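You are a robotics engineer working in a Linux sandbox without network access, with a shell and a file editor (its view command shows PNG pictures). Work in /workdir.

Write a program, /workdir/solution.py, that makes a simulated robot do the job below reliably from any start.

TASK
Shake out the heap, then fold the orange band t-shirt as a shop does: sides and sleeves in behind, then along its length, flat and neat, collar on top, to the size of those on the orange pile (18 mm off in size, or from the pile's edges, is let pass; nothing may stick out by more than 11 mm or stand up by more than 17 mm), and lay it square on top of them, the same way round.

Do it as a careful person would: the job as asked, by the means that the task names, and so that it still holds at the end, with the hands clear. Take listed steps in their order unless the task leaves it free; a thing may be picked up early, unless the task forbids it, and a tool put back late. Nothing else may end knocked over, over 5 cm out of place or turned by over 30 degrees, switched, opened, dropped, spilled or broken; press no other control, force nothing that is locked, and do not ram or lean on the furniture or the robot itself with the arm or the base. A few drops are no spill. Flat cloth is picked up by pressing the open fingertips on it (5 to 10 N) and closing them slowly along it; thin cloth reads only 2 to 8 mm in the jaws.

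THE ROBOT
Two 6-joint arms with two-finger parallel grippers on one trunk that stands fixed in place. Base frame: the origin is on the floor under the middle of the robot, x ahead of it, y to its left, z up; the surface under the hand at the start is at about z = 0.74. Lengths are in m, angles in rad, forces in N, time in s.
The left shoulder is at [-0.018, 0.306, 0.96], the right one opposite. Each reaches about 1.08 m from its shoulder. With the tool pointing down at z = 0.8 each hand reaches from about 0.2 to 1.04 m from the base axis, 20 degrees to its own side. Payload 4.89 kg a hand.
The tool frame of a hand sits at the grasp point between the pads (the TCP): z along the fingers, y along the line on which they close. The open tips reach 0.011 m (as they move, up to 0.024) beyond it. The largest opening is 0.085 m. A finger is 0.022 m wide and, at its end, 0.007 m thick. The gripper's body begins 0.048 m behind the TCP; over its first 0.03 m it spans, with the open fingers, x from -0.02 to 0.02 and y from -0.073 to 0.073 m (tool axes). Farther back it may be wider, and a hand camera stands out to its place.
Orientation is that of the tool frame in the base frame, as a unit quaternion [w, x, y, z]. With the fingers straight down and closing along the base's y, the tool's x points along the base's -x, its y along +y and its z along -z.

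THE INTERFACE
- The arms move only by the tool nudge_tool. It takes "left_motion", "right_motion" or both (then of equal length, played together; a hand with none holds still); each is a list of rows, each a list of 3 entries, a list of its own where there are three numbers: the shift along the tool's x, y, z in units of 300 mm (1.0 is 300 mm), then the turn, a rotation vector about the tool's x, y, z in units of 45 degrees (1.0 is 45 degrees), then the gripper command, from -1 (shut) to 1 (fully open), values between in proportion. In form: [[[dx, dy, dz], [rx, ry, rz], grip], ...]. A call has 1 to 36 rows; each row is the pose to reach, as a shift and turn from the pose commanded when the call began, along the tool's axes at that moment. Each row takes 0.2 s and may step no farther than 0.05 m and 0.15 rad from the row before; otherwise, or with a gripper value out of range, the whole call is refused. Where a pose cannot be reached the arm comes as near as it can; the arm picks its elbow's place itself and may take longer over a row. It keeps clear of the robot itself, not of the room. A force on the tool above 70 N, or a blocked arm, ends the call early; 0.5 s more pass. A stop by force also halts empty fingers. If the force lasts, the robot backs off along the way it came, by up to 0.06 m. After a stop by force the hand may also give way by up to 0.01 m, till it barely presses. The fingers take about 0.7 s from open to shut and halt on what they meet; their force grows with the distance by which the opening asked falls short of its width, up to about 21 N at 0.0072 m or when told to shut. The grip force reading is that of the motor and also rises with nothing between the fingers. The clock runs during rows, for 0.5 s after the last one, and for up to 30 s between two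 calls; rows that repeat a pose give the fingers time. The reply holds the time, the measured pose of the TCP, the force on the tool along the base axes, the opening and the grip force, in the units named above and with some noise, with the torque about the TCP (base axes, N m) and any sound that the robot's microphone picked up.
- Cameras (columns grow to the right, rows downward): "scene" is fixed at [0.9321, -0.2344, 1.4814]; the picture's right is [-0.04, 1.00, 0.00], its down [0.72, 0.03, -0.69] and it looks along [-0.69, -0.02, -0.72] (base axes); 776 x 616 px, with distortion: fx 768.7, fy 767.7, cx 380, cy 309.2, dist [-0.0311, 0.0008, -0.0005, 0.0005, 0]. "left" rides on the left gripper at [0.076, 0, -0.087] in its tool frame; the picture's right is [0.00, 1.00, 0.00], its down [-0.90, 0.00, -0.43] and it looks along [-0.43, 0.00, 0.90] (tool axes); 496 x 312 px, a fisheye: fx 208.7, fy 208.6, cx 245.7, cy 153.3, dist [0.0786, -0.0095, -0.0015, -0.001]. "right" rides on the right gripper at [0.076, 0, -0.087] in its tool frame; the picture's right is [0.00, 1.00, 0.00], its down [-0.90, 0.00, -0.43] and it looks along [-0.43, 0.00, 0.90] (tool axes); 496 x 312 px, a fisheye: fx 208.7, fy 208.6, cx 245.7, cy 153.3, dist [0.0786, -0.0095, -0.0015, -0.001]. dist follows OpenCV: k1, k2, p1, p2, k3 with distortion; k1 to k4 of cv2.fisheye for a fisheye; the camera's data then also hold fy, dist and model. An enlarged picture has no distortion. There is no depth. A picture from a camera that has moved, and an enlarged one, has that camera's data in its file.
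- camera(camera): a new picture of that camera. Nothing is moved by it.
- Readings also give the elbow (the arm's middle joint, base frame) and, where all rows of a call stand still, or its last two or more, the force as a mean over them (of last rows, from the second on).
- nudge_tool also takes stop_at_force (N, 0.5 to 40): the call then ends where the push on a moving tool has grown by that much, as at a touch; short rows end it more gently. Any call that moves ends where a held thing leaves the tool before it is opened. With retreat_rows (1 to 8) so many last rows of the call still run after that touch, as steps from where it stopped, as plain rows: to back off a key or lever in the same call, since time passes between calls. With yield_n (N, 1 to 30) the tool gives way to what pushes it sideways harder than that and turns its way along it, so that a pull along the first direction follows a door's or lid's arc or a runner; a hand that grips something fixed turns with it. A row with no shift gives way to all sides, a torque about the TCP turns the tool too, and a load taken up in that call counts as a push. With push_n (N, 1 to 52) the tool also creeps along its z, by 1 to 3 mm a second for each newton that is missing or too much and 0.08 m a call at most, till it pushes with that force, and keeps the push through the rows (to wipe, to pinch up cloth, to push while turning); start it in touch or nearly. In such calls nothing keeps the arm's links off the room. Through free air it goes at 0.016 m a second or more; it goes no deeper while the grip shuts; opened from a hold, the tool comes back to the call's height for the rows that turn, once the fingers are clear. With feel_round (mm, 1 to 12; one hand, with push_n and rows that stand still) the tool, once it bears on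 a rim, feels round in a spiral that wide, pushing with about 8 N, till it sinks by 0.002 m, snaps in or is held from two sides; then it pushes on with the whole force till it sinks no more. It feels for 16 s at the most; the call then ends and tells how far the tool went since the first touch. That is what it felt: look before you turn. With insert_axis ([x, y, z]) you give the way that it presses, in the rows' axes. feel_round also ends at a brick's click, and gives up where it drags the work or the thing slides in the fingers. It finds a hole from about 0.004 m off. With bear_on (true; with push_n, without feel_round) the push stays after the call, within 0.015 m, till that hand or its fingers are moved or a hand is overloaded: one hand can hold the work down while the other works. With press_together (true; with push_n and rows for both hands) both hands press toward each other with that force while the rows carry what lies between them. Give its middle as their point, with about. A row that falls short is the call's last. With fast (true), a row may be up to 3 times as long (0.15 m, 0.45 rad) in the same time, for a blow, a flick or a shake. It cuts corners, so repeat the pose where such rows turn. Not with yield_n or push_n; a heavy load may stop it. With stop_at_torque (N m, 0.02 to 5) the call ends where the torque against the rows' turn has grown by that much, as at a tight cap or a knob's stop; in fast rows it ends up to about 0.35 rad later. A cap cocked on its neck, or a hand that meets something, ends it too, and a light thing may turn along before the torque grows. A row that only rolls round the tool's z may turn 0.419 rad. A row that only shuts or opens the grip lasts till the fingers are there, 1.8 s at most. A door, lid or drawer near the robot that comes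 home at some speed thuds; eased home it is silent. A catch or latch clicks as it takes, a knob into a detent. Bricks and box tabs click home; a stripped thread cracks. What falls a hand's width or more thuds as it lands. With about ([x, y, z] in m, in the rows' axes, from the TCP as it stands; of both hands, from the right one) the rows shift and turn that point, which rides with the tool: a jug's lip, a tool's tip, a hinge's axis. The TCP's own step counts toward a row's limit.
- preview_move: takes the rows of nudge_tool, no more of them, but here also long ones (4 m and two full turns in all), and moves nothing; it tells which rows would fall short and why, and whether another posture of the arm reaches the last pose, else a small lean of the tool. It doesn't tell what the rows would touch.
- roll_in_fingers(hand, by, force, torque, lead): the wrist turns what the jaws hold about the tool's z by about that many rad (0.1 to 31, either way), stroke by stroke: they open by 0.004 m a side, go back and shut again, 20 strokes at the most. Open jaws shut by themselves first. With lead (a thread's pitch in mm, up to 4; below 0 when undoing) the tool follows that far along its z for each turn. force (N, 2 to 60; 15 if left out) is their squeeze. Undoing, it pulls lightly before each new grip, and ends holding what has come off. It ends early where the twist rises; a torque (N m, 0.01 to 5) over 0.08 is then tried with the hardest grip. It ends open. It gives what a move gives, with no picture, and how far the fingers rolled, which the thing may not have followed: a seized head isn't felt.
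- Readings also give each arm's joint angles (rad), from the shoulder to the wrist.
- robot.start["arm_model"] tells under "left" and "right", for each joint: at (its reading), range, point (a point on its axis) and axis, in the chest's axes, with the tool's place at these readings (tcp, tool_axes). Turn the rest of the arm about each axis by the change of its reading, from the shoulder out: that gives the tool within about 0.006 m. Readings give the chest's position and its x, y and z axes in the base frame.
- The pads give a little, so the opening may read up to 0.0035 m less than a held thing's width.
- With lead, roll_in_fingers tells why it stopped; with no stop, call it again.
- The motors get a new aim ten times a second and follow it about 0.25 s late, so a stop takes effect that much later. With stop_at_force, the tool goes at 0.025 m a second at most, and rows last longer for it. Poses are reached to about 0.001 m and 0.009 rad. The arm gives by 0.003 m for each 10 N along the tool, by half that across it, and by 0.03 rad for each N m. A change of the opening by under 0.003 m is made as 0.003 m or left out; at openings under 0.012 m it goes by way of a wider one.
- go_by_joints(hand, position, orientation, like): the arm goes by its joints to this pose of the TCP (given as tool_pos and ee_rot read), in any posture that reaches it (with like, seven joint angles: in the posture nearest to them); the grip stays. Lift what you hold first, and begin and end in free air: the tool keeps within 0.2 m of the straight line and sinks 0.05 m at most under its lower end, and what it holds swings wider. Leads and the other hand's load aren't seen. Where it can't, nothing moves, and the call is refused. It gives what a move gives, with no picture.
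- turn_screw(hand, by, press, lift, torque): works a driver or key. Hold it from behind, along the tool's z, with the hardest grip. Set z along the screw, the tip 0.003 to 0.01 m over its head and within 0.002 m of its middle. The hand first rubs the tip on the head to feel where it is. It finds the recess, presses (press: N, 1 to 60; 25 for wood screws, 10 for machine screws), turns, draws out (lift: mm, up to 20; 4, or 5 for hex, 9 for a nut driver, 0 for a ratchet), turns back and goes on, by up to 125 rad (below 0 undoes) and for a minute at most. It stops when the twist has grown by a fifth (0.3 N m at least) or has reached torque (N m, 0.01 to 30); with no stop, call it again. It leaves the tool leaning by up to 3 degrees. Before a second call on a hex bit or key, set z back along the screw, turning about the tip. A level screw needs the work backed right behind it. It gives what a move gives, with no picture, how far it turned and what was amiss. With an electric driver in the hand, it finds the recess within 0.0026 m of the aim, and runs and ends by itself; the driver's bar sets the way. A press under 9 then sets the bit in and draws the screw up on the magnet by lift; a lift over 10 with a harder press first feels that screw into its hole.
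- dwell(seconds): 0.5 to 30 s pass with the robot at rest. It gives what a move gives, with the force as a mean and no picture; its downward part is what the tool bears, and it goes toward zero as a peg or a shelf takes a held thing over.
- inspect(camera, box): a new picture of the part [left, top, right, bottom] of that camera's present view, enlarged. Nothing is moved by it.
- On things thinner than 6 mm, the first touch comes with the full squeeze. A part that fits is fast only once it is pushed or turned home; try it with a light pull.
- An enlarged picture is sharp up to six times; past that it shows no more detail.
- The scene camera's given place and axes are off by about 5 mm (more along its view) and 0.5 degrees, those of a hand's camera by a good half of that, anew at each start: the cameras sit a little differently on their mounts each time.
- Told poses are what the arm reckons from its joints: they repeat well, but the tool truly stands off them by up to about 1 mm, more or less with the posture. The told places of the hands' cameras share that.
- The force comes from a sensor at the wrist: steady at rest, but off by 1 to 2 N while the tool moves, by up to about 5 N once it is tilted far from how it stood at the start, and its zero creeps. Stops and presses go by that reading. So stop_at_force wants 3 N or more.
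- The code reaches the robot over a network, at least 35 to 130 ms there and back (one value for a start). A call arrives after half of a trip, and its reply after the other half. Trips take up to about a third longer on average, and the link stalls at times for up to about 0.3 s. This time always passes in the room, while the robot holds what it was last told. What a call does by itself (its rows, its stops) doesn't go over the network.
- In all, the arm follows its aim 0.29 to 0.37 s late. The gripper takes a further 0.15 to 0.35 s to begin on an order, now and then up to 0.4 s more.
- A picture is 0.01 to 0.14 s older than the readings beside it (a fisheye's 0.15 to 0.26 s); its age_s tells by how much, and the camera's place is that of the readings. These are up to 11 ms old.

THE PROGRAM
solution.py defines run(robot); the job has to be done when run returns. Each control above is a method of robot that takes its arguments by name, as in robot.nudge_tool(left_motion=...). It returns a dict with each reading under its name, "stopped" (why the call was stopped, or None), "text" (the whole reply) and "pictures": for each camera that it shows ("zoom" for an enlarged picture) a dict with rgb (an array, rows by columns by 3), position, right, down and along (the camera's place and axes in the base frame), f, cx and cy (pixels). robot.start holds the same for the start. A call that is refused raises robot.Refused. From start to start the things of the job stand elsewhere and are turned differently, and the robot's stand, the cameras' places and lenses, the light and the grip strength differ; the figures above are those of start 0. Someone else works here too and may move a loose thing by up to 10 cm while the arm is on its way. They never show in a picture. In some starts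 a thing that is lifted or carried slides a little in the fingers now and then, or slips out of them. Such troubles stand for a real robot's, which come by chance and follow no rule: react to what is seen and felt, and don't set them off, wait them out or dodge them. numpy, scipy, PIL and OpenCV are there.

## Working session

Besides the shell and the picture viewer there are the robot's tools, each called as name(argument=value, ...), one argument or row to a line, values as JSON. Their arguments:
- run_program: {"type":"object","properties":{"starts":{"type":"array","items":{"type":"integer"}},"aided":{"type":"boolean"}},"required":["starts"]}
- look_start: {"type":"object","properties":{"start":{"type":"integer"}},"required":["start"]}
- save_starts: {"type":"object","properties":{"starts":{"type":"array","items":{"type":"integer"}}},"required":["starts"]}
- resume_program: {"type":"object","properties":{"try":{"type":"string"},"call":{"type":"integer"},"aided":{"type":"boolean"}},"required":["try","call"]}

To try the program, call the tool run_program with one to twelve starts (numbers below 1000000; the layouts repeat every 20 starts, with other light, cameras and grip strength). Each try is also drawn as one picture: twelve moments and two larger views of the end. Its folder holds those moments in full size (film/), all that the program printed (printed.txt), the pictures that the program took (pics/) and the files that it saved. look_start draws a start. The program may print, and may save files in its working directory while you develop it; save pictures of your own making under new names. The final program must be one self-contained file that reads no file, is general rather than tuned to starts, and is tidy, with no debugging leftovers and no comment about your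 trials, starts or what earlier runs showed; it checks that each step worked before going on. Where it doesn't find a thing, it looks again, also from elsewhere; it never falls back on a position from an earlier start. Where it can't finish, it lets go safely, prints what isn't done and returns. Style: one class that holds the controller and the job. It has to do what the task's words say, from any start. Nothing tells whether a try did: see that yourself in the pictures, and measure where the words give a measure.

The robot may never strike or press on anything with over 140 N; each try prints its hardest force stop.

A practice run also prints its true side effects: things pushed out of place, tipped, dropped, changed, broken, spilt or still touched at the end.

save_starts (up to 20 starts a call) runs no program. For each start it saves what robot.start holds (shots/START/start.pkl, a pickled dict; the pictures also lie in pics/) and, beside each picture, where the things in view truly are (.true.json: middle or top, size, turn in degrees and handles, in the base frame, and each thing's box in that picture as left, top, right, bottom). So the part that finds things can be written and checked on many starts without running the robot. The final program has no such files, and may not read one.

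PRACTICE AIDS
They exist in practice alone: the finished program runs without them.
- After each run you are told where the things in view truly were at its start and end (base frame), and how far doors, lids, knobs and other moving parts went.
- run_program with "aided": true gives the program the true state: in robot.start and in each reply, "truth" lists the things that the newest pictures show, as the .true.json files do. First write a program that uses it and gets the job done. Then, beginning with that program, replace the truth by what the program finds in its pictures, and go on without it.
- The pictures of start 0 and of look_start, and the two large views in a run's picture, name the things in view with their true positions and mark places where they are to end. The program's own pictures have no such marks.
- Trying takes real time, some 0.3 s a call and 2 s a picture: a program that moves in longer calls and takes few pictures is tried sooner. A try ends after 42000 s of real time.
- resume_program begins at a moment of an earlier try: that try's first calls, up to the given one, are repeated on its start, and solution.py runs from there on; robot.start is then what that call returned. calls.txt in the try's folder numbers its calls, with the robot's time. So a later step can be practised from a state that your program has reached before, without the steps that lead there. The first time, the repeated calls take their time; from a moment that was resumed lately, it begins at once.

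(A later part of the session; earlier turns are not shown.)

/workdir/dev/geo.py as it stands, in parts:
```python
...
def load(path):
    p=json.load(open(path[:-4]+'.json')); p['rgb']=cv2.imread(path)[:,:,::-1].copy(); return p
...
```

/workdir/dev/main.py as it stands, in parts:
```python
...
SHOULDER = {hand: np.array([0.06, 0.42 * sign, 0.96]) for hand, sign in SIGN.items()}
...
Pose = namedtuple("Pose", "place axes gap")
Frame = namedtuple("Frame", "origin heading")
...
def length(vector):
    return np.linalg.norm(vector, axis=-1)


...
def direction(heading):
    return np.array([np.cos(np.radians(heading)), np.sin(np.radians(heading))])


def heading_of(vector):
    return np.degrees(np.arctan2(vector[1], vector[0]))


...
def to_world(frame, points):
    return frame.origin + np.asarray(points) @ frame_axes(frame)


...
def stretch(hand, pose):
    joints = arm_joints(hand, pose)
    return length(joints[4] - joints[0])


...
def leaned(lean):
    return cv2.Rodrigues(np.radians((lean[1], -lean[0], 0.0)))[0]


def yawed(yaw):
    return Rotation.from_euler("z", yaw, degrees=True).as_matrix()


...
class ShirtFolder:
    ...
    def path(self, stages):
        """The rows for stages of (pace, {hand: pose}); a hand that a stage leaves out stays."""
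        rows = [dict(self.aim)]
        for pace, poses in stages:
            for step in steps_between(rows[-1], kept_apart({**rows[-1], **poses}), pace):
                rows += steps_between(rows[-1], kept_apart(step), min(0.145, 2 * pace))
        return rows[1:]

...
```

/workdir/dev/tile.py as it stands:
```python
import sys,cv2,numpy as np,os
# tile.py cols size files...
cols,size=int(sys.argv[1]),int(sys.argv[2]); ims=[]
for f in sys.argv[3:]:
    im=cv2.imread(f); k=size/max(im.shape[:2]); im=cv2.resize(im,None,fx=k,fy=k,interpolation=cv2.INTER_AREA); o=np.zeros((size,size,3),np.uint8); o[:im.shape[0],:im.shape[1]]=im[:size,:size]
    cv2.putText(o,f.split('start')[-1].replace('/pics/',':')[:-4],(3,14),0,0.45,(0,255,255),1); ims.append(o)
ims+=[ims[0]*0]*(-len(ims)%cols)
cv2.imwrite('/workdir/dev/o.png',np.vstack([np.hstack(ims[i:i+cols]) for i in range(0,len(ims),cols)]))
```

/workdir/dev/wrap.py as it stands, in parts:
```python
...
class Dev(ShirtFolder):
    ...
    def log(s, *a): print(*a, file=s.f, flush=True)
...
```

View /workdir/dev/o.png

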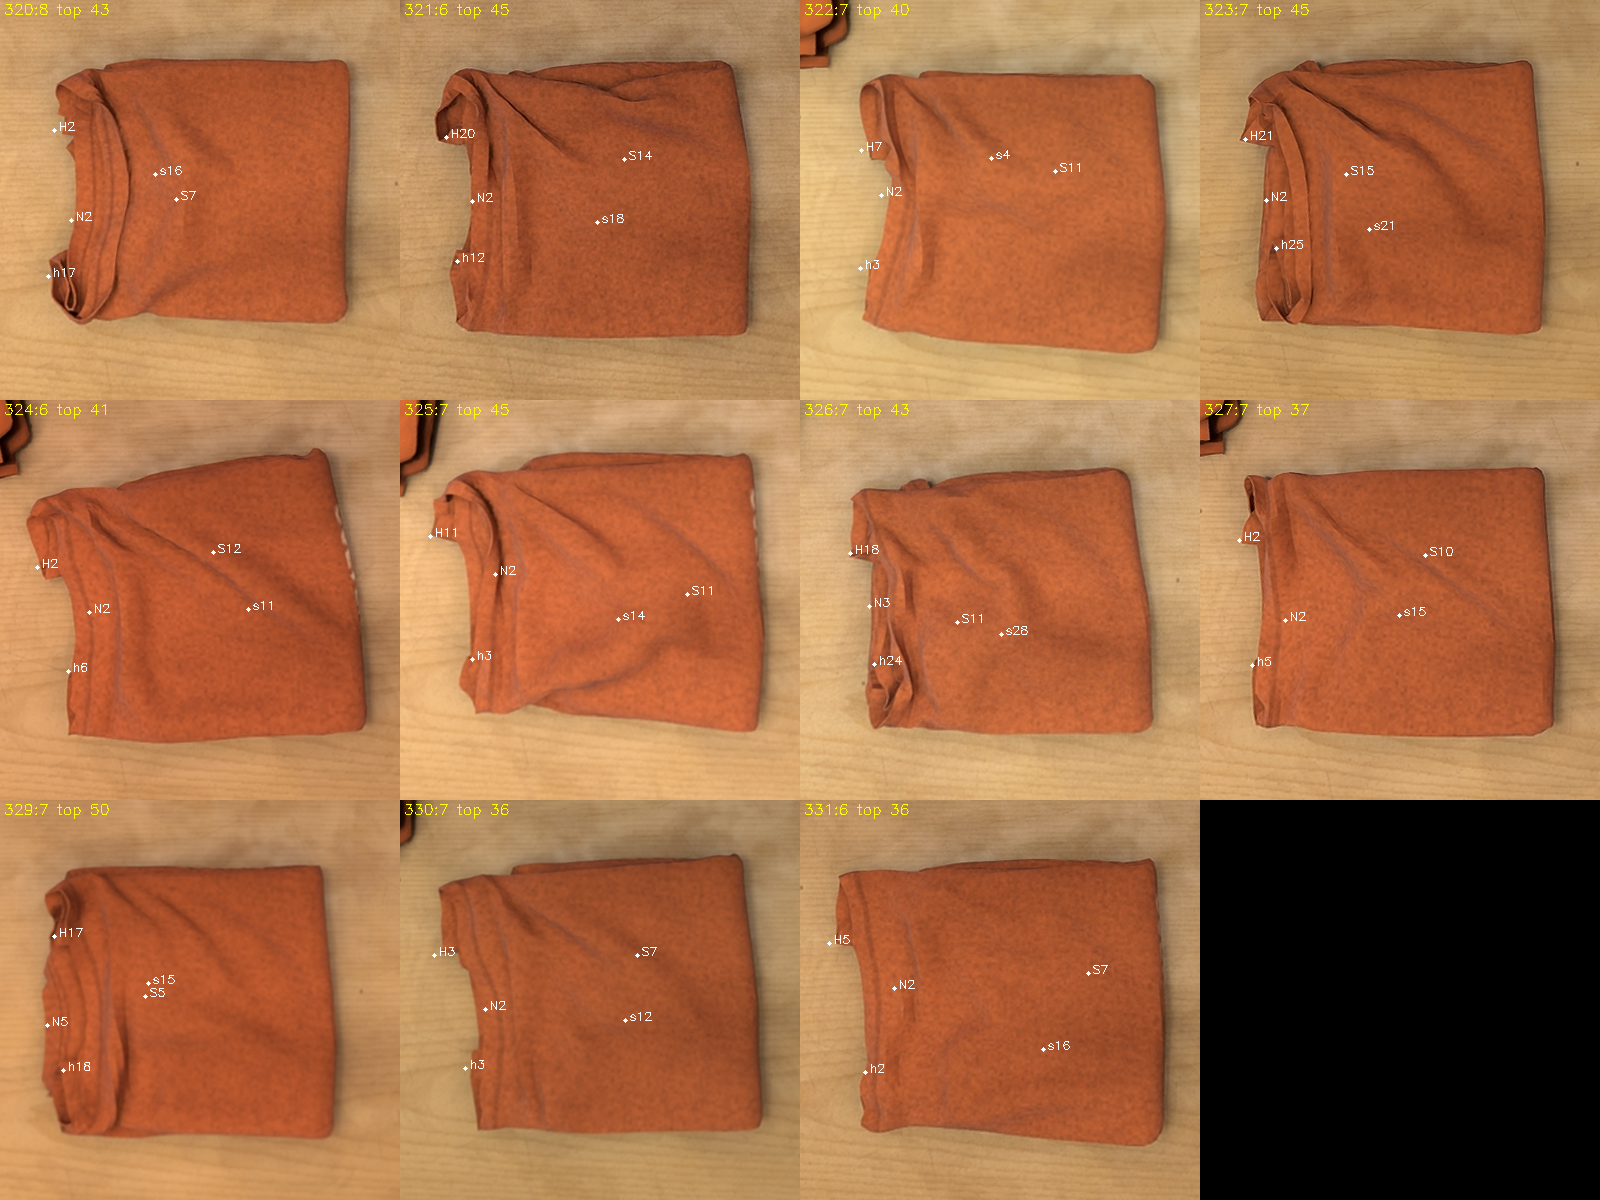

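```bash
cd /workdir; ls shots | head -30 | tr '\n' ' '; ls shots/0 shots/0/pics 2>/dev/null; cat dev/kin.py | head -70; cat dev/mock.py; cat dev/p1.py
```

```text
0 1 10 11 12 13 14 15 16 17 18 19 2 3 4 5 6 7 8 9 shots/0:
pics
start.pkl

shots/0/pics:
000_left.json
000_left.png
000_left.true.json
000_right.json
000_right.png
000_right.true.json
000_scene.json
000_scene.png
000_scene.true.json
import numpy as np
from scipy.spatial.transform import Rotation as Rot
SIDE={'left':1,'right':-1}
RANGE=np.array([[-2.967,2.967],[-1.658,1.955],[0.035,2.862],[-1.152,4.765],[-2.967,2.967],[-3.054,3.054]])
def ik(h,p,R):
    """joint angles (6) and link points; None when out of reach"""
    s=SIDE[h]; base=np.array([0.06,0.42*s,0.96]); z=R[:,2]; w=np.asarray(p)-0.242*z-base
    r=np.hypot(w[0],w[1])
    if r<0.14: return None
    az=np.arctan2(w[1],w[0])+s*np.arcsin(0.134/r)
    d=np.array([np.cos(az),np.sin(az),0]); n=np.array([-d[1],d[0],0])
    a=np.cross(z,n); 
    if np.linalg.norm(a)<1e-6: return None
    a/=np.linalg.norm(a)
    v=w-0.1*a; u,hh=v@d,v[2]; L=np.hypot(u,hh)
    c=(L*L-0.425**2-0.392**2)/(2*0.425*0.392)
    if abs(c)>1: return None
    q3=np.arccos(c); q2=np.arctan2(u,hh)-np.arctan2(0.392*np.sin(q3),0.425+0.392*np.cos(q3))
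    q4=(q2+q3+np.pi/2-np.arctan2(a@d,a[2]))
    q4=(q4+1.3)%(2*np.pi)-1.3
    q5=np.arccos(np.clip(-s*(z@n),-1,1))
    q6=-s*np.arctan2(R[:,1]@a,-R[:,0]@a)
    el=base+0.425*(np.sin(q2)*d+np.cos(q2)*np.array([0,0,1]))
    pts=dict(base=base,sh=base-s*0.138*n,el1=el-s*0.138*n,el2=el-s*0.007*n,w1=base+u*d+[0,0,hh]-s*0.007*n,w2=base+v,w3=base+w,tcp=np.asarray(p))
    return np.array([-s*az,q2,q3,q4,q5,q6]),pts
def segdist(a,b,c,d):
    t=np.linspace(0,1,9)[:,None]; P=a+t*(b-a); e=d-c
    u=np.clip((P-c)@e/(e@e+1e-12),0,1)[:,None]
    return np.linalg.norm(P-(c+u*e),axis=1).min()
def caps(h,p,R):
    r=ik(h,p,R)
    if r is None: return None
    k=r[1]; z=R[:,2]; p=np.asarray(p)
    return [(k['base']-[0,0,0.16],k['base'],0.065),(k['base'],k['sh'],0.062),(k['sh'],k['el1'],0.058),(k['el1'],k['el2'],0.06),(k['el2'],k['w1'],0.045),(k['w1'],k['w2'],0.045),(k['w2'],k['w3'],0.045),(k['w3']-0.03*z,p-0.07*z,0.048),
            (p-0.07*z-0.04*R[:,1],p-0.07*z+0.04*R[:,1],0.025),(p-0.1*z,p-0.1*z+0.08*R[:,0],0.022)]
def clearance(pl,Rl,pr,Rr):
    A,B=caps('left',pl,Rl),caps('right',pr,Rr)
    if A is None or B is None: return -1
    return min(segdist(a,b,c,d)-r-q for a,b,r in A[4:] for c,d,q in B)if True else 0
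import sys, os, pickle, json, glob, numpy as np, cv2, importlib.util
from scipy.spatial.transform import Rotation as Rot
sys.path.insert(0,'/workdir/dev')
from geo import *; from kin import *
import main as M
class Refused(Exception): pass
def W(o,h,P): return M.to_world(M.Frame(np.array(o),h),P)
SL=np.array([(.172,0),(.174,.27),(.275,.31),(.275,.335),(.1,.35)]); SL=np.vstack([SL,SL[::-1]*(-1,1)])
PR=np.array([(.07,.235),(.07,.3),(-.07,.3),(-.07,.235)])
def states(i,pull):
    o=(0.68,-0.02); up=i%2
    S=[([(0.41,-0.26),(0.49,-0.43),(0.62,-0.39),(0.56,-0.24)],None),([(0.84,-0.63),(0.63,-0.2),(0.68,-0.06),(0.78,-0.2)],None)]
    if i%4==2: S+=[(W((0.84,-0.285),165,[(.285,0),(-.285,0),(-.29,.07),(-.2,.2),(-.02,.36),(.05,.33),(0.02,.2)]),None)]
    S+=[(W((0.501,-0.195),-15,SL),W((0.501,-0.195),-15,PR) if i%3==0 else None)]
    if up: S+=[(W(o,-90,M.SHIRT),W(o,-90,PR))]
    S+=[(W(o,-90,M.SHIRT),None),(W(o,-90,M.outline(0.21,(1,))),None),(W(o,-90,M.outline(0.21)),None),(W(np.add(o,(0,pull)),-90,np.maximum(M.outline(0.21),(-1,0.237))),None),(np.zeros((3,2)),None)]
    return S
class Mock:
    Refused=Refused
    def __init__(s,i,pull):
        s.start=pickle.load(open(f'/workdir/shots/{i}/start.pkl','rb')); s.i=i; s.t=0; s.st={}; s.shape=0; s.S=states(i,pull); s.rec=[]; s.shut=False
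        for f in glob.glob(f'/workdir/shots/{i}/pics/*true.json'):
            for t in json.load(open(f))['things']:
                if 'folded' in t['name'] and t['centre'][2]>0.76: s.pile=t
        for h in SIDE:
            w,x,y,z=s.start[h+'_ee_rot']; s.st[h]=[np.array(s.start[h+'_tool_pos']),Rot.from_quat([x,y,z,w]).as_matrix(),1.0]
    def rep(s,text=''):
        r=dict(time=s.t,stopped=None,text=text,pictures={},truth=[s.pile])
        for h,(p,R,g) in s.st.items():
            x,y,z,w=Rot.from_matrix(R).as_quat()
            r.update({h+'_tool_pos':list(p),h+'_ee_rot':[w,x,y,z],h+'_wrist_force':[0,0,0],h+'_grip_width':round(max(0.005,(g+1)*0.0425),4),h+'_finger_force':0})
        return r
    def check(s,ms,fast,long=False):
        txt=''; tr={}
        for h,m in ms.items():
            if m is None: continue
            assert 1<=len(m)<=36; p0,R0,_=s.st[h]; pp,RR=p0,R0; tr[h]=[]
            for i,(d,r,g) in enumerate(m):
                p=p0+R0@np.array(d)*0.3; R=R0@Rot.from_rotvec(np.array(r)*np.pi/4).as_matrix(); k=3 if fast else 1
                assert long or np.linalg.norm(p-pp)<=0.05*k and Rot.from_matrix(RR.T@R).magnitude()<=0.15*k and -1<=g<=1,(h,i)
                q=ik(h,p,R)
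                if q is None or np.any(q[0]<RANGE[:,0]) or np.any(q[0]>RANGE[:,1]): txt+=f'{h} row {i} would fall short {np.round(p,2)} {None if q is None else np.round(q[0],2)};'
                if q is not None:
                    low=min(q[1][n][2]-0.74-0.058 for n in ('w1','w2','w3'))
                    if low<0.008: txt+=f'{h} row {i} short: wrist {low:.3f} over table;'
                pp,RR=p,R; tr[h].append([p,R,g]); n=len(m)
        both=[{h:tr[h][i] if h in tr else s.st[h] for h in SIDE} for i in range(n)]
        cl=[M.clearance({h:M.Pose(*b[h]) for h in SIDE}) for b in both]
        if min(cl)<-0.006: txt+=f'would fall short: clearance {min(cl):.3f} row {np.argmin(cl)}'
        return txt,both
    def preview_move(s,left_motion=None,right_motion=None): return dict(text=s.check(dict(left=left_motion,right=right_motion),0,1)[0])
    def nudge_tool(s,left_motion=None,right_motion=None,fast=False,**kw):
        txt,both=s.check(dict(left=left_motion,right=right_motion),fast)
        if kw.get('stop_at_force'): both=both[:max(1,len(both)//3)]; txt=''
        s.st=dict(both[-1]); s.t+=len(both)*0.2+0.6; s.rec.append((sys._getframe(3).f_code.co_name+'<'+sys._getframe(4).f_code.co_name,both)); shut=any(v[2]<-0.8 for v in s.st.values())
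        if s.shut and not shut: s.shape+=1
        s.shut=shut; r=s.rep(txt); r['stopped']='force' if kw.get('stop_at_force') else None; return r
    def tex(s,pile):
        im=np.full((550,600,3),(210,165,105),np.uint8); c=lambda P:np.array([[(y+1)/0.002,(x-0.15)/0.002] for x,y in P],np.int32); t=s.pile
        a,b=s.S[min(s.shape,len(s.S)-1)] if not pile else (W(t['centre'][:2],t['yaw']+90,[(.107,.12),(-.107,.12),(-.107,-.12),(.107,-.12)]),W(t['centre'][:2],t['yaw']+90,PR-(0,.33)))
        cv2.fillPoly(im,[c(a)],(190,95,45))
        if b is not None: cv2.fillPoly(im,[c(b)],(230,210,170))
        return im
    def inspect(s,camera,box):
        if camera=='scene': r=s.rep(); r['pictures']['zoom']=s.start['pictures']['scene']; return r
        assert 0<=box[0]<box[2]<=496 and 0<=box[1]<box[3]<=312,box
        p,R,_=s.st[camera]; ax=np.array([[0,1,0],[-0.903,0,-0.43],[-0.43,0,0.903]])@R.T; pos=p+R@[0.076,0,-0.087]
        u,v=(box[0]+box[2])/2-246,(box[1]+box[3])/2-154; r=np.hypot(u,v)+1e-9; t=r/212
        al=np.array([np.sin(t)*u/r,np.sin(t)*v/r,np.cos(t)])@ax; ri=np.cross(ax[1],al); ri/=np.linalg.norm(ri); dn=np.cross(al,ri)
        f=248/np.tan(max(box[2]-box[0],box[3]-box[1])/2/210); U,V=np.meshgrid(np.arange(496.)-248,np.arange(496.)-248); D=U[...,None]/f*ri+V[...,None]/f*dn+al; ims=[]
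        for pile,z in ((0,0.745),(1,0.77)):
            P=pos+R@[0.003,-0.004,0]+D*((z-pos[2])/D[...,2])[...,None]; ims.append(cv2.remap(s.tex(pile),((P[...,1]+1)/0.002).astype('f4'),((P[...,0]-0.15)/0.002).astype('f4'),1))
        rgb=np.where((ims[1][...,1:2]!=165),ims[1],ims[0])
        r=s.rep(); r['pictures']['zoom']=dict(rgb=rgb,position=pos,right=ri,down=dn,along=al,f=f,cx=248,cy=248); return r
def one(k):
    d=f'/tmp/mock/m_start{k}'; os.system(f'rm -rf {d}; mkdir -p {d}'); os.chdir(d)
    sp=importlib.util.spec_from_file_location('sol','/workdir/solution.py'); m=importlib.util.module_from_spec(sp); sp.loader.exec_module(m)
    r=Mock(k%20,m.variant(None,k%100).get('PULL',M.ShirtFolder.PULL)); m.run(r); pickle.dump(r.rec,open('rec.pkl','wb')); L=open('log.txt').readlines()
    print(k,'t',round(r.t,1),''.join({'shake_by_tip':'1','lay_by_tips':'2','lay_by_hem':'H','fold_side':'f','fold_length':'L','stack':'P'}.get(l.split()[2],'.') for l in L if '==' in l),[' '.join(L[i-1].split()[3:5])+l[7:110].replace('would fall short','').strip() for i,l in enumerate(L) if 'short' in l or 'FAIL' in l],flush=True)
import multiprocessing as mp
with mp.Pool(4) as p: p.map(one,list(map(int,sys.argv[1:])),1)

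def run(robot):
    d = Dev(robot)
    d.hover(VIEWPOINTS[0], 0.3)
    rec = pickle.load(open(f'/tmp/mock/m_start{340 + d.k % 20}/rec.pkl', 'rb')); on = False
    for i, (who, both) in enumerate(rec):
        on = on or 'fold_length' in who
        if not on and 'lay_by_hem' not in who and 'fold_side' not in who: continue
        mo = {h + '_motion': [row(d.aim[h], Pose(b[h][0], b[h][1], (b[h][2] + 1) * 0.0425)) for b in both] for h in SIGN}
        try:
            t = robot.preview_move(**mo)['text']
        except robot.Refused as e: t = 'REFUSED ' + str(e)
        d.log('PREV', i, who, len(both), t.replace('\n', ' / ')[:700])
```

```bash
cd /workdir
cat > dev/t17.py <<'E'
import sys,glob,json,numpy as np
sys.path.insert(0,'/workdir/dev')
import main as M
def pile(i):
    for f in glob.glob(f'/workdir/shots/{i}/pics/*true.json'):
        for t in json.load(open(f))['things']:
            if 'folded' in t['name'] and t['centre'][2]>0.76: return M.Frame(np.array(t['centre'][:2]),t['yaw']+90)
def best(spot,h,lean):
    hd=M.heading_of(spot-M.SHOULDER['left'][:2]); r=[]
    for d in range(-20,21,4):
        ax=M.leaned(lean*M.direction(hd+d))@M.yawed(0)*(-1,1,-1)
        r.append(M.stretch('left',M.Pose(np.array([*spot,M.TABLE+h])-0.024*ax[:,2],ax,0)))
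    return min(r)
if __name__=='__main__':
  for i in range(20):
    F=pile(i); o=[]
    for u in (0.065,0.087):
        far=M.to_world(F,(u,0.115)); near=M.to_world(F,(u,-0.1))
        need=next((l for l in range(0,90,2) if best(near,0.05,l)<0.812),99)
        o+=[f"u{u}: far d {M.length(far-M.SHOULDER['left'][:2]):.3f} hd {M.heading_of(far-M.SHOULDER['left'][:2])-F.heading:.0f} deficit {1000*(min(best(far,0.27,l) for l in range(40,100,4))-0.812):4.0f} near d {M.length(near-M.SHOULDER['left'][:2]):.3f} hd {M.heading_of(near-M.SHOULDER['left'][:2])-F.heading:.0f} lean {need}"]
    print(i,np.round(F.origin,2),round(F.heading),*o,sep=' | ')
E
python3 dev/t17.py
```

```text
0 | [ 0.42 -0.71] | 0 | u0.065: far d 1.164 hd -66 deficit   59 near d 1.094 hd -76 lean 99 | u0.087: far d 1.144 hd -65 deficit   39 near d 1.073 hd -76 lean 42
1 | [ 0.45 -0.66] | 7 | u0.065: far d 1.122 hd -71 deficit   16 near d 1.071 hd -82 lean 42 | u0.087: far d 1.101 hd -70 deficit   -5 near d 1.049 hd -82 lean 34
2 | [ 0.44 -0.62] | 0 | u0.065: far d 1.096 hd -63 deficit  -10 near d 1.018 hd -74 lean 24 | u0.087: far d 1.077 hd -63 deficit  -30 near d 0.997 hd -74 lean 18
3 | [ 0.45 -0.65] | 17 | u0.065: far d 1.087 hd -81 deficit  -19 near d 1.074 hd -92 lean 44 | u0.087: far d 1.066 hd -81 deficit  -41 near d 1.052 hd -92 lean 34
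4 | [ 0.48 -0.65] | 11 | u0.065: far d 1.113 hd -73 deficit    7 near d 1.070 hd -84 lean 42 | u0.087: far d 1.091 hd -73 deficit  -15 near d 1.048 hd -84 lean 34
5 | [ 0.48 -0.61] | -12 | u0.065: far d 1.135 hd -49 deficit   30 near d 1.008 hd -58 lean 22 | u0.087: far d 1.119 hd -48 deficit   13 near d 0.989 hd -58 lean 16
6 | [ 0.48 -0.62] | -20 | u0.065: far d 1.159 hd -42 deficit   54 near d 1.009 hd -50 lean 22 | u0.087: far d 1.144 hd -41 deficit   39 near d 0.992 hd -49 lean 18
7 | [ 0.44 -0.64] | 4 | u0.065: far d 1.101 hd -68 deficit   -5 near d 1.038 hd -79 lean 30 | u0.087: far d 1.081 hd -67 deficit  -25 near d 1.017 hd -78 lean 24
8 | [ 0.45 -0.63] | -16 | u0.065: far d 1.144 hd -47 deficit   39 near d 1.011 hd -56 lean 22 | u0.087: far d 1.128 hd -47 deficit   23 near d 0.993 hd -56 lean 18
9 | [ 0.43 -0.68] | -6 | u0.065: far d 1.159 hd -59 deficit   54 near d 1.064 hd -69 lean 38 | u0.087: far d 1.140 hd -58 deficit   35 near d 1.044 hd -69 lean 32
10 | [ 0.46 -0.64] | -5 | u0.065: far d 1.138 hd -58 deficit   32 near d 1.039 hd -68 lean 30 | u0.087: far d 1.119 hd -57 deficit   13 near d 1.018 hd -67 lean 24
11 | [ 0.45 -0.68] | 0 | u0.065: far d 1.149 hd -64 deficit   44 near d 1.073 hd -74 lean 42 | u0.087: far d 1.130 hd -64 deficit   24 near d 1.051 hd -74 lean 34
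12 | [ 0.43 -0.64] | -14 | u0.065: far d 1.140 hd -50 deficit   34 near d 1.015 hd -59 lean 24 | u0.087: far d 1.123 hd -49 deficit   17 near d 0.996 hd -59 lean 18
13 | [ 0.49 -0.63] | 22 | u0.065: far d 1.074 hd -84 deficit  -32 near d 1.072 hd -95 lean 42 | u0.087: far d 1.052 hd -84 deficit  -54 near d 1.050 hd -95 lean 34
14 | [ 0.46 -0.66] | -7 | u0.065: far d 1.157 hd -56 deficit   52 near d 1.053 hd -66 lean 34 | u0.087: far d 1.139 hd -56 deficit   34 near d 1.033 hd -66 lean 28
15 | [ 0.49 -0.63] | 15 | u0.065: far d 1.094 hd -76 deficit  -12 near d 1.065 hd -88 lean 38 | u0.087: far d 1.073 hd -76 deficit  -34 near d 1.043 hd -88 lean 32
16 | [ 0.46 -0.63] | -5 | u0.065: far d 1.123 hd -58 deficit   17 near d 1.024 hd -68 lean 26 | u0.087: far d 1.104 hd -57 deficit   -2 near d 1.004 hd -67 lean 20
17 | [ 0.44 -0.64] | -16 | u0.065: far d 1.148 hd -48 deficit   42 near d 1.016 hd -57 lean 24 | u0.087: far d 1.131 hd -47 deficit   26 near d 0.997 hd -56 lean 18
18 | [ 0.5  -0.62] | 19 | u0.065: far d 1.082 hd -80 deficit  -24 near d 1.066 hd -91 lean 40 | u0.087: far d 1.061 hd -80 deficit  -46 near d 1.044 hd -91 lean 32
19 | [ 0.48 -0.63] | 19 | u0.065: far d 1.082 hd -81 deficit  -25 near d 1.069 hd -92 lean 40 | u0.087: far d 1.060 hd -81 deficit  -47 near d 1.047 hd -93 lean 32
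```

```bash
cd /workdir; for r in 012 014; do for d in runs/${r}_start*; do echo -n "${d: -3} "; grep -E "nudg (pinch<turn_over|turn_over<fold_length|pinch<stack|pinch<pinch_pair|stack)" $d/log.txt | python3 -c "
import sys,re
L=[l for l in sys.stdin]
i=max(k for k,l in enumerate(L) if 'turn_over<fold_length' in l) if any('turn_over<fold_length' in l for l in L) else None
if i is not None:
  for l in L[i-2:]:
    n=l.split()[4]; w=re.findall(r' w([\d.]+)',l); F=re.findall(r'F\[([^\]]*)\]',l)
    if float(w[0])>0.02: print('|',n[:7],'Fz',[f.split(',')[2] for f in F],end=' ')
    else: print(n[:4],[round(1000*float(x),1) for x in w],end=' ')
print()
" | tr -d "'" | cut -c1-260; done; done
```

```text
320 | pinch<t Fz [0.0, 0.2] pinc [4.1, 5.3] turn [4.1, 4.3] | pinch<p Fz [1.3, 1.2] pinc [8.9, 6.7] stac [7.7, 6.5] stac [7.7, 6.7] | stack<s Fz [-0.4, 0.1] 
321 | pinch<t Fz [0.1, 0.4] pinc [2.4, 3.2] turn [2.4, 3.2] | pinch<p Fz [2.3, 0.4] pinc [7.3, 7.3] stac [7.3, 6.6] stac [7.3, 6.6] | stack<s Fz [-0.6, 1.2] 
322 | pinch<t Fz [1.2, 0.2] pinc [2.4, 3.6] turn [2.4, 3.6] | pinch<p Fz [3.1, 2.0] pinc [7.2, 7.9] stac [6.7, 6.7] stac [6.7, 6.7] | stack<s Fz [0.7, -0.6] 
323 | pinch<t Fz [-0.1, 0.5] pinc [3.1, 2.5] turn [2.8, 2.5] | pinch<p Fz [1.4, 3.3] pinc [8.1, 8.1] stac [7.1, 7.7] stac [7.1, 7.7] | stack<s Fz [-1.3, -1.2] 
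324 | pinch<t Fz [-0.8, 0.3] pinc [2.8, 3.7] turn [2.8, 3.1] | pinch<p Fz [2.1, 2.3] pinc [7.1, 7.1] stac [5.9, 6.8] stac [5.9, 6.8] | stack<s Fz [0.5, -0.1] 
325 | pinch<t Fz [0.3, 0.8] pinc [3.2, 4.1] turn [3.2, 4.1] | pinch<p Fz [1.2, 1.9] pinc [8.1, 7.2] stac [7.2, 6.4] stac [7.2, 6.7] | stack<s Fz [0.1, -0.2] 
326 | pinch<t Fz [0.5, 0.5] pinc [2.3, 2.3] turn [2.3, 2.3] | pinch<p Fz [4.2, 2.0] pinc [7.5, 7.3] stac [6.5, 6.8] stac [6.5, 6.8] | stack<s Fz [-0.5, 0.1] 
327 | pinch<t Fz [0.4, 0.3] pinc [3.2, 6.0] turn [3.2, 6.0] | pinch<p Fz [0.9, 1.6] pinc [8.8, 7.7] stac [7.7, 7.1] stac [8.0, 7.1] | stack<s Fz [-0.4, -0.4] 
328 
329 | pinch<t Fz [0.6, 0.7] pinc [6.0, 4.0] turn [4.0, 4.0] | pinch<p Fz [2.0, 0.9] pinc [8.4, 8.4] stac [7.6, 7.6] stac [8.0, 8.0] | stack<s Fz [-0.1, 0.5] 
330 | pinch<t Fz [1.5, 0.6] pinc [4.1, 3.5] turn [3.5, 3.5] | pinch<p Fz [3.2, 3.0] pinc [8.1, 7.3] stac [7.3, 6.5] stac [7.3, 6.5] | stack<s Fz [-2.6, 0.3] 
331 | pinch<t Fz [-0.2, 0.1] pinc [4.4, 3.6] turn [4.4, 3.6] | pinch<p Fz [1.5, 1.5] pinc [7.6, 5.1] stac [6.8, 4.7] stac [6.8, 4.7] | stack<s Fz [0.2, 0.6] 
340 stac [4.0, 2.0] stac [3.5, 2.0] 
342 stac [3.5, 6.4] stac [3.5, 7.0] 
343 stac [4.0, 3.2] stac [3.6, 2.9] 
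346 stac [3.9, 4.8] stac [3.7, 4.8] 
348 stac [4.4, 7.0] stac [4.4, 8.1] 
349 stac [3.6, 3.2] stac [3.6, 3.2] 
351 stac [5.6, 2.8] stac [5.3, 2.8] 
352 stac [3.2, 2.8] stac [3.2, 2.8] 
353 stac [4.0, 3.3] stac [4.0, 3.3] 
354 stac [4.5, 7.7] stac [4.8, 9.0] 
357 stac [4.0, 3.6] stac [4.0, 3.6] 
358 stac [3.9, 3.9] stac [3.9, 4.4] 
```

```bash
cd /workdir; python3 dev/tile.py 8 220 $(for k in 343 349 353 357; do for n in f0l f0r f1l f1r s0l s0r h1l h1r; do echo runs/014_start$k/v_$n.png; done; done) $(for k in 342 348 354; do for n in f0l f0r f1l f1r s0l s0r h1l h1r; do echo runs/014_start$k/v_$n.png; done; done)
```

```text
(no output)
```

View /workdir/dev/o.png

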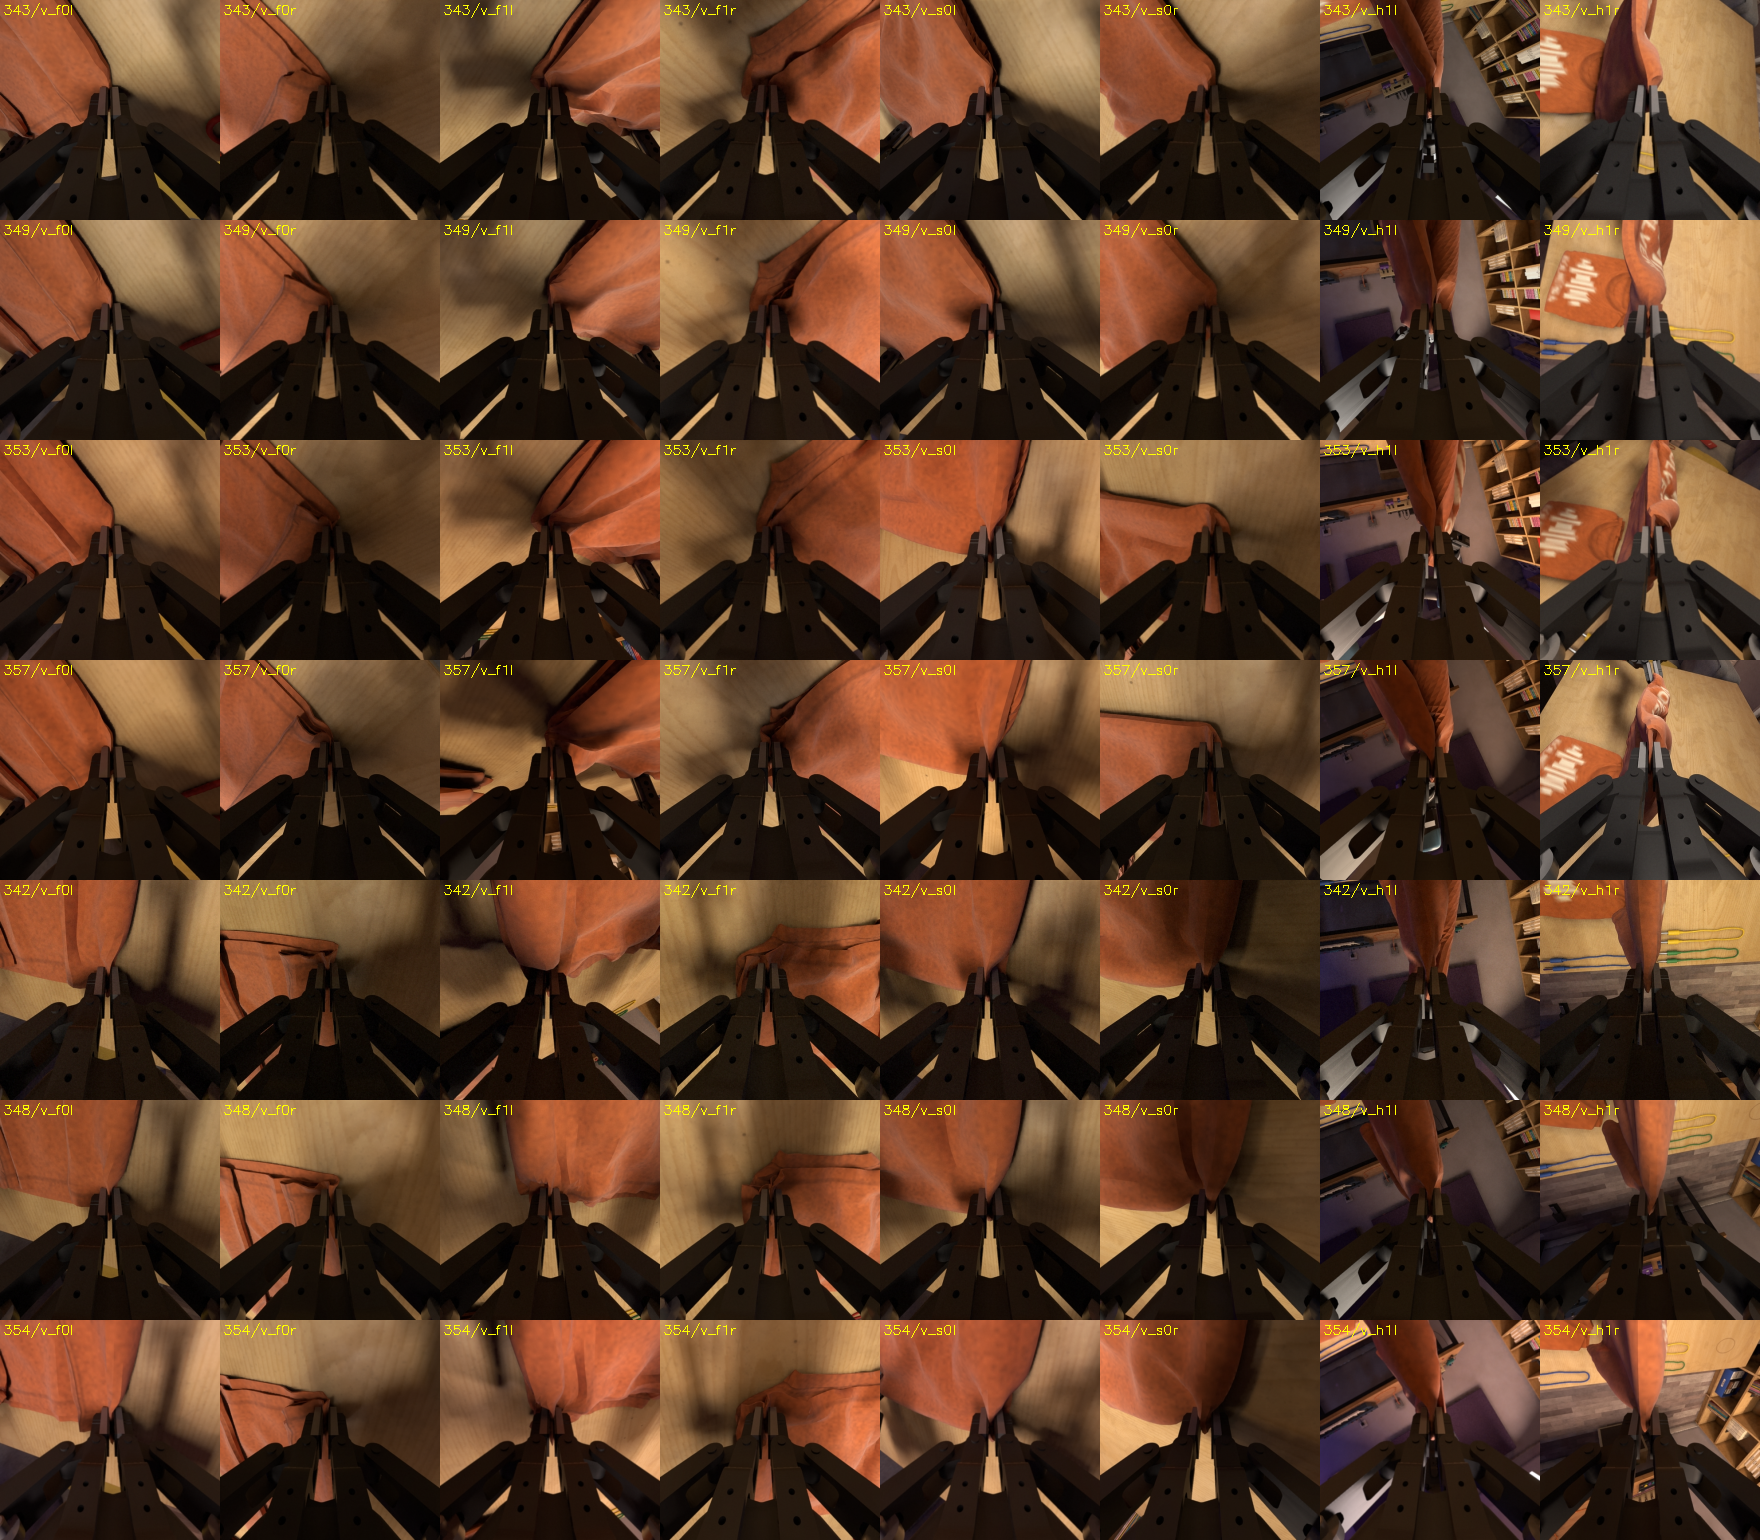

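```bash
cd /workdir; for r in 012 014; do for d in runs/${r}_start*; do echo -n "${d: -3} "; grep -E "nudg " $d/log.txt | python3 -c "
import sys,re
L=[l for l in sys.stdin]
for i,l in enumerate(L):
  n=l.split()[4]
  if n.startswith('pinch<turn_over') or n.startswith('pinch<stack') or (n.startswith('pinch<pinch') and 'stack' in L[min(i+1,len(L)-1)]+L[min(i+2,len(L)-1)]):
    w=re.findall(r' w([\d.]+)',l); F=re.findall(r'F\[([^\]]*)\]',l)
    print('|' if float(w[0])>0.02 else '>',*[round(float(f.split(',')[2])) for f in F],end=' ')
    if float(w[0])<0.02: print('w',*[round(1000*float(x),1) for x in w],end=' ')
print()
" ; done; done; grep -E "pinch" runs/014_start349/log.txt | tail -4 | cut -c1-220
```

```text
320 | 1 0 > 5 4 w 2.9 4.3 | 0 0 > 4 4 w 2.9 4.8 | 0 0 > 2 3 w 4.1 5.3 | 1 1 > 5 5 w 8.9 6.7 
321 | 0 0 > 3 2 w 3.5 3.5 | 0 1 > 3 4 w 3.5 3.2 | 0 0 > 2 2 w 2.4 3.2 | 2 0 > 3 2 w 7.3 7.3 
322 | 0 0 > 4 3 w 2.4 2.9 | 0 -1 > 4 6 w 2.4 3.6 | 1 0 > 4 3 w 2.4 3.6 | 3 2 > 6 5 w 7.2 7.9 
323 | 4 1 > 2 7 w 3.1 3.1 | 0 1 > 4 7 w 3.1 2.5 | 0 0 > 2 3 w 3.1 2.5 | 1 3 > 3 5 w 8.1 8.1 
324 | 0 0 > 4 3 w 3.1 2.5 | -1 0 > 3 4 w 2.8 2.8 | -1 0 > 2 2 w 2.8 3.7 | 2 2 > 4 5 w 7.1 7.1 
325 | 3 0 > 2 3 w 2.9 2.9 | 0 1 > 5 8 w 3.2 2.9 | 0 1 > 4 4 w 3.2 4.1 | 1 2 > 1 2 w 8.1 7.2 
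326 | 0 0 > 4 4 w 2.9 3.1 | 0 0 > 3 6 w 2.3 3.1 | 0 0 > 3 4 w 2.3 2.3 | 4 2 > 7 5 w 7.5 7.3 
327 | 0 0 > 4 4 w 4.1 2.7 | 0 0 > 4 4 w 3.6 2.7 | 0 0 > 3 2 w 3.2 6.0 | 1 2 > 4 3 w 8.8 7.7 
328 
329 | 0 1 > 3 4 w 3.2 4.0 | 0 1 > 4 6 w 3.6 4.0 | 1 1 > 3 2 w 6.0 4.0 | 2 1 > 4 4 w 8.4 8.4 
330 | 0 1 > 4 4 w 3.2 2.7 | 2 0 > 3 4 w 2.4 2.4 | 2 1 > 3 3 w 4.1 3.5 | 3 3 > 4 6 w 8.1 7.3 
331 | 0 0 > 3 4 w 2.9 2.9 | 0 0 > 2 5 w 2.9 3.2 | 0 0 > 2 3 w 4.4 3.6 | 2 2 > 2 3 w 7.6 5.1 
340 | 4 7 > 4 6 w 4.0 4.0 
342 | 3 3 > 4 4 w 3.5 6.7 
343 | 4 2 > 5 5 w 4.4 3.6 
346 | 4 5 > 8 7 w 3.9 5.3 
348 | 6 6 > 5 4 w 4.8 8.1 
349 | 6 3 > 5 4 w 4.4 3.6 
351 | 2 3 > 4 4 w 5.9 3.1 
352 | 4 3 > 3 2 w 3.2 3.2 
353 | 2 3 > 6 4 w 4.4 3.5 
354 | 4 2 > 6 4 w 5.1 9.0 
357 | 5 6 > 6 6 w 5.3 4.3 
358 | 3 6 > 4 5 w 4.4 4.7 
#88 [5195] t=152.5 nudg pinch<pinch(8)  l [0.556,-0.169,0.767] F[-1.2,0.2,6.3] w0.0484 | r [0.774,-0.165,0.767] F[0.4,0.3,3.3] w0.0484
#89 [5321] t=154.6 nudg pinch<pinch(7)  l [0.567,-0.177,0.77] F[-1.6,1.0,5.0] w0.0044 | r [0.765,-0.175,0.77] F[0.9,0.2,4.0] w0.0036
#90 [5331] t=154.6 insp fingers<pinch(0)  
#91 [5339] t=154.6 insp fingers<pinch(0)  
```

```bash
cd /workdir; cat > dev/t18.py <<'E'
import sys,re,glob
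for d in sorted(glob.glob(f'/workdir/runs/{sys.argv[1]}_start*')):
    L=open(d+'/log.txt').read().split('\n'); P=[l for l in L if ' nudg pinch' in l]; print(d[-3:],end=' ')
    for l in P[-8:]:
        w=re.findall(r' w([\d.]+)',l); F=re.findall(r'F\[([^\]]*)\]',l)
        print('|' if float(w[0])>0.02 else '>',*[round(float(f.split(',')[2])) for f in F],end=' ')
        if float(w[0])<0.02: print('w',*[round(1000*float(x),1) for x in w],end=' ')
    seq=''; 
    for i,l in enumerate(L):
        if l.startswith('    =='): seq+={'shake_by_tip':'1','lay_by_tips':'2','lay_by_hem':'H','fold_side':'f','fold_length':'L','stack':'P','put_down':'!'}.get(l.split()[2],'.')
        if l.startswith('    hem') and 'UP' in l: seq+='u'
    print(seq,[l.split('[',2)[2][:-1] for l in L if l.startswith('    hem')][-1:], [l for l in L if l[:1]=='#'][-1].split()[1:3])
E
python3 dev/t18.py 014; python3 dev/tile.py 4 420 $(for k in 342 348 354 349; do echo runs/014_start$k/v_o1.png runs/014_start$k/v_o2.png; done)
```

```text
340 | 4 2 > 3 4 w 2.5 2.5 | 0 1 > 5 5 w 2.5 2.7 | 0 2 > 4 3 w 3.5 3.5 | 4 7 > 4 6 w 4.0 4.0 .122HffLP ['24.0, 33.0, 24.0'] ['[6088]', 't=209.0']
342 | 3 -1 > 2 4 w 3.2 3.5 | 0 0 > 4 4 w 3.2 3.2 | 1 1 > 4 3 w 3.8 3.5 | 3 3 > 4 4 w 3.5 6.7 .122HffLP ['18.0, 34.0, 17.0'] ['[6423]', 't=205.8']
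343 | 2 0 > 3 5 w 4.0 3.2 | 1 0 > 5 4 w 3.6 2.3 | 2 1 > 4 3 w 2.0 2.3 | 4 2 > 5 5 w 4.4 3.6 .122HffLP ['16.0, 37.0, 16.0'] ['[6426]', 't=207.6']
346 | 3 0 > 3 4 w 2.8 2.3 | 1 0 > 6 4 w 3.2 2.3 | 1 1 > 4 3 w 3.9 4.4 | 4 5 > 8 7 w 3.9 5.3 .122uHffLP ['16.0, 23.0, 17.0'] ['[6431]', 't=206.2']
348 | 2 1 > 3 4 w 3.3 3.7 | 0 0 > 4 5 w 2.2 3.7 | 1 1 > 2 3 w 3.3 4.4 | 6 6 > 5 4 w 4.8 8.1 .122HffLP ['14.0, 57.0, 13.0'] ['[6663]', 't=210.3']
349 | 1 0 > 4 4 w 2.4 2.8 | 0 0 > 3 4 w 2.8 2.8 | 1 0 > 2 1 w 2.4 2.8 | 6 3 > 5 4 w 4.4 3.6 .122uHffLP ['18.0, 54.0, 18.0'] ['[6591]', 't=208.2']
351 | 0 0 > 4 2 w 2.8 2.8 | 0 0 > 6 5 w 3.1 3.1 | 0 0 > 3 1 w 2.8 3.9 | 2 3 > 4 4 w 5.9 3.1 .122HffLP ['12.0, 22.0, 11.0'] ['[6572]', 't=211.3']
352 | 0 1 > 4 8 w 2.8 4.0 | 0 0 > 4 4 w 2.8 2.8 | 1 1 > 3 3 w 4.0 3.6 | 4 3 > 3 2 w 3.2 3.2 .122HffLP ['17.0, 38.0, 17.0'] ['[6375]', 't=200.4']
353 | 1 0 > 3 4 w 2.4 2.9 | 0 0 > 3 8 w 3.3 4.0 | 0 0 > 2 2 w 3.3 3.3 | 2 3 > 6 4 w 4.4 3.5 .122HffLP ['17.0, 73.0, 17.0'] ['[6340]', 't=204.6']
354 | 3 1 > 3 5 w 2.9 2.6 | 1 0 > 4 5 w 2.9 3.2 | 2 1 > 4 2 w 3.8 4.5 | 4 2 > 6 4 w 5.1 9.0 .122HffLP ['18.0, 40.0, 18.0'] ['[6176]', 't=215.1']
357 | 1 0 > 3 3 w 2.9 4.0 | 0 0 > 4 5 w 2.9 3.2 | 0 1 > 2 3 w 2.9 3.6 | 5 6 > 6 6 w 5.3 4.3 .12uHffLP ['15.0, 26.0, 16.0'] ['[6040]', 't=183.2']
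358 | 0 1 > 2 4 w 2.9 3.1 | 0 -1 > 4 6 w 2.9 2.9 | 0 1 > 3 4 w 3.6 3.6 | 3 6 > 4 5 w 4.4 4.7 .122HffLP ['13.0, 81.0, 12.0'] ['[6540]', 't=203.4']
```

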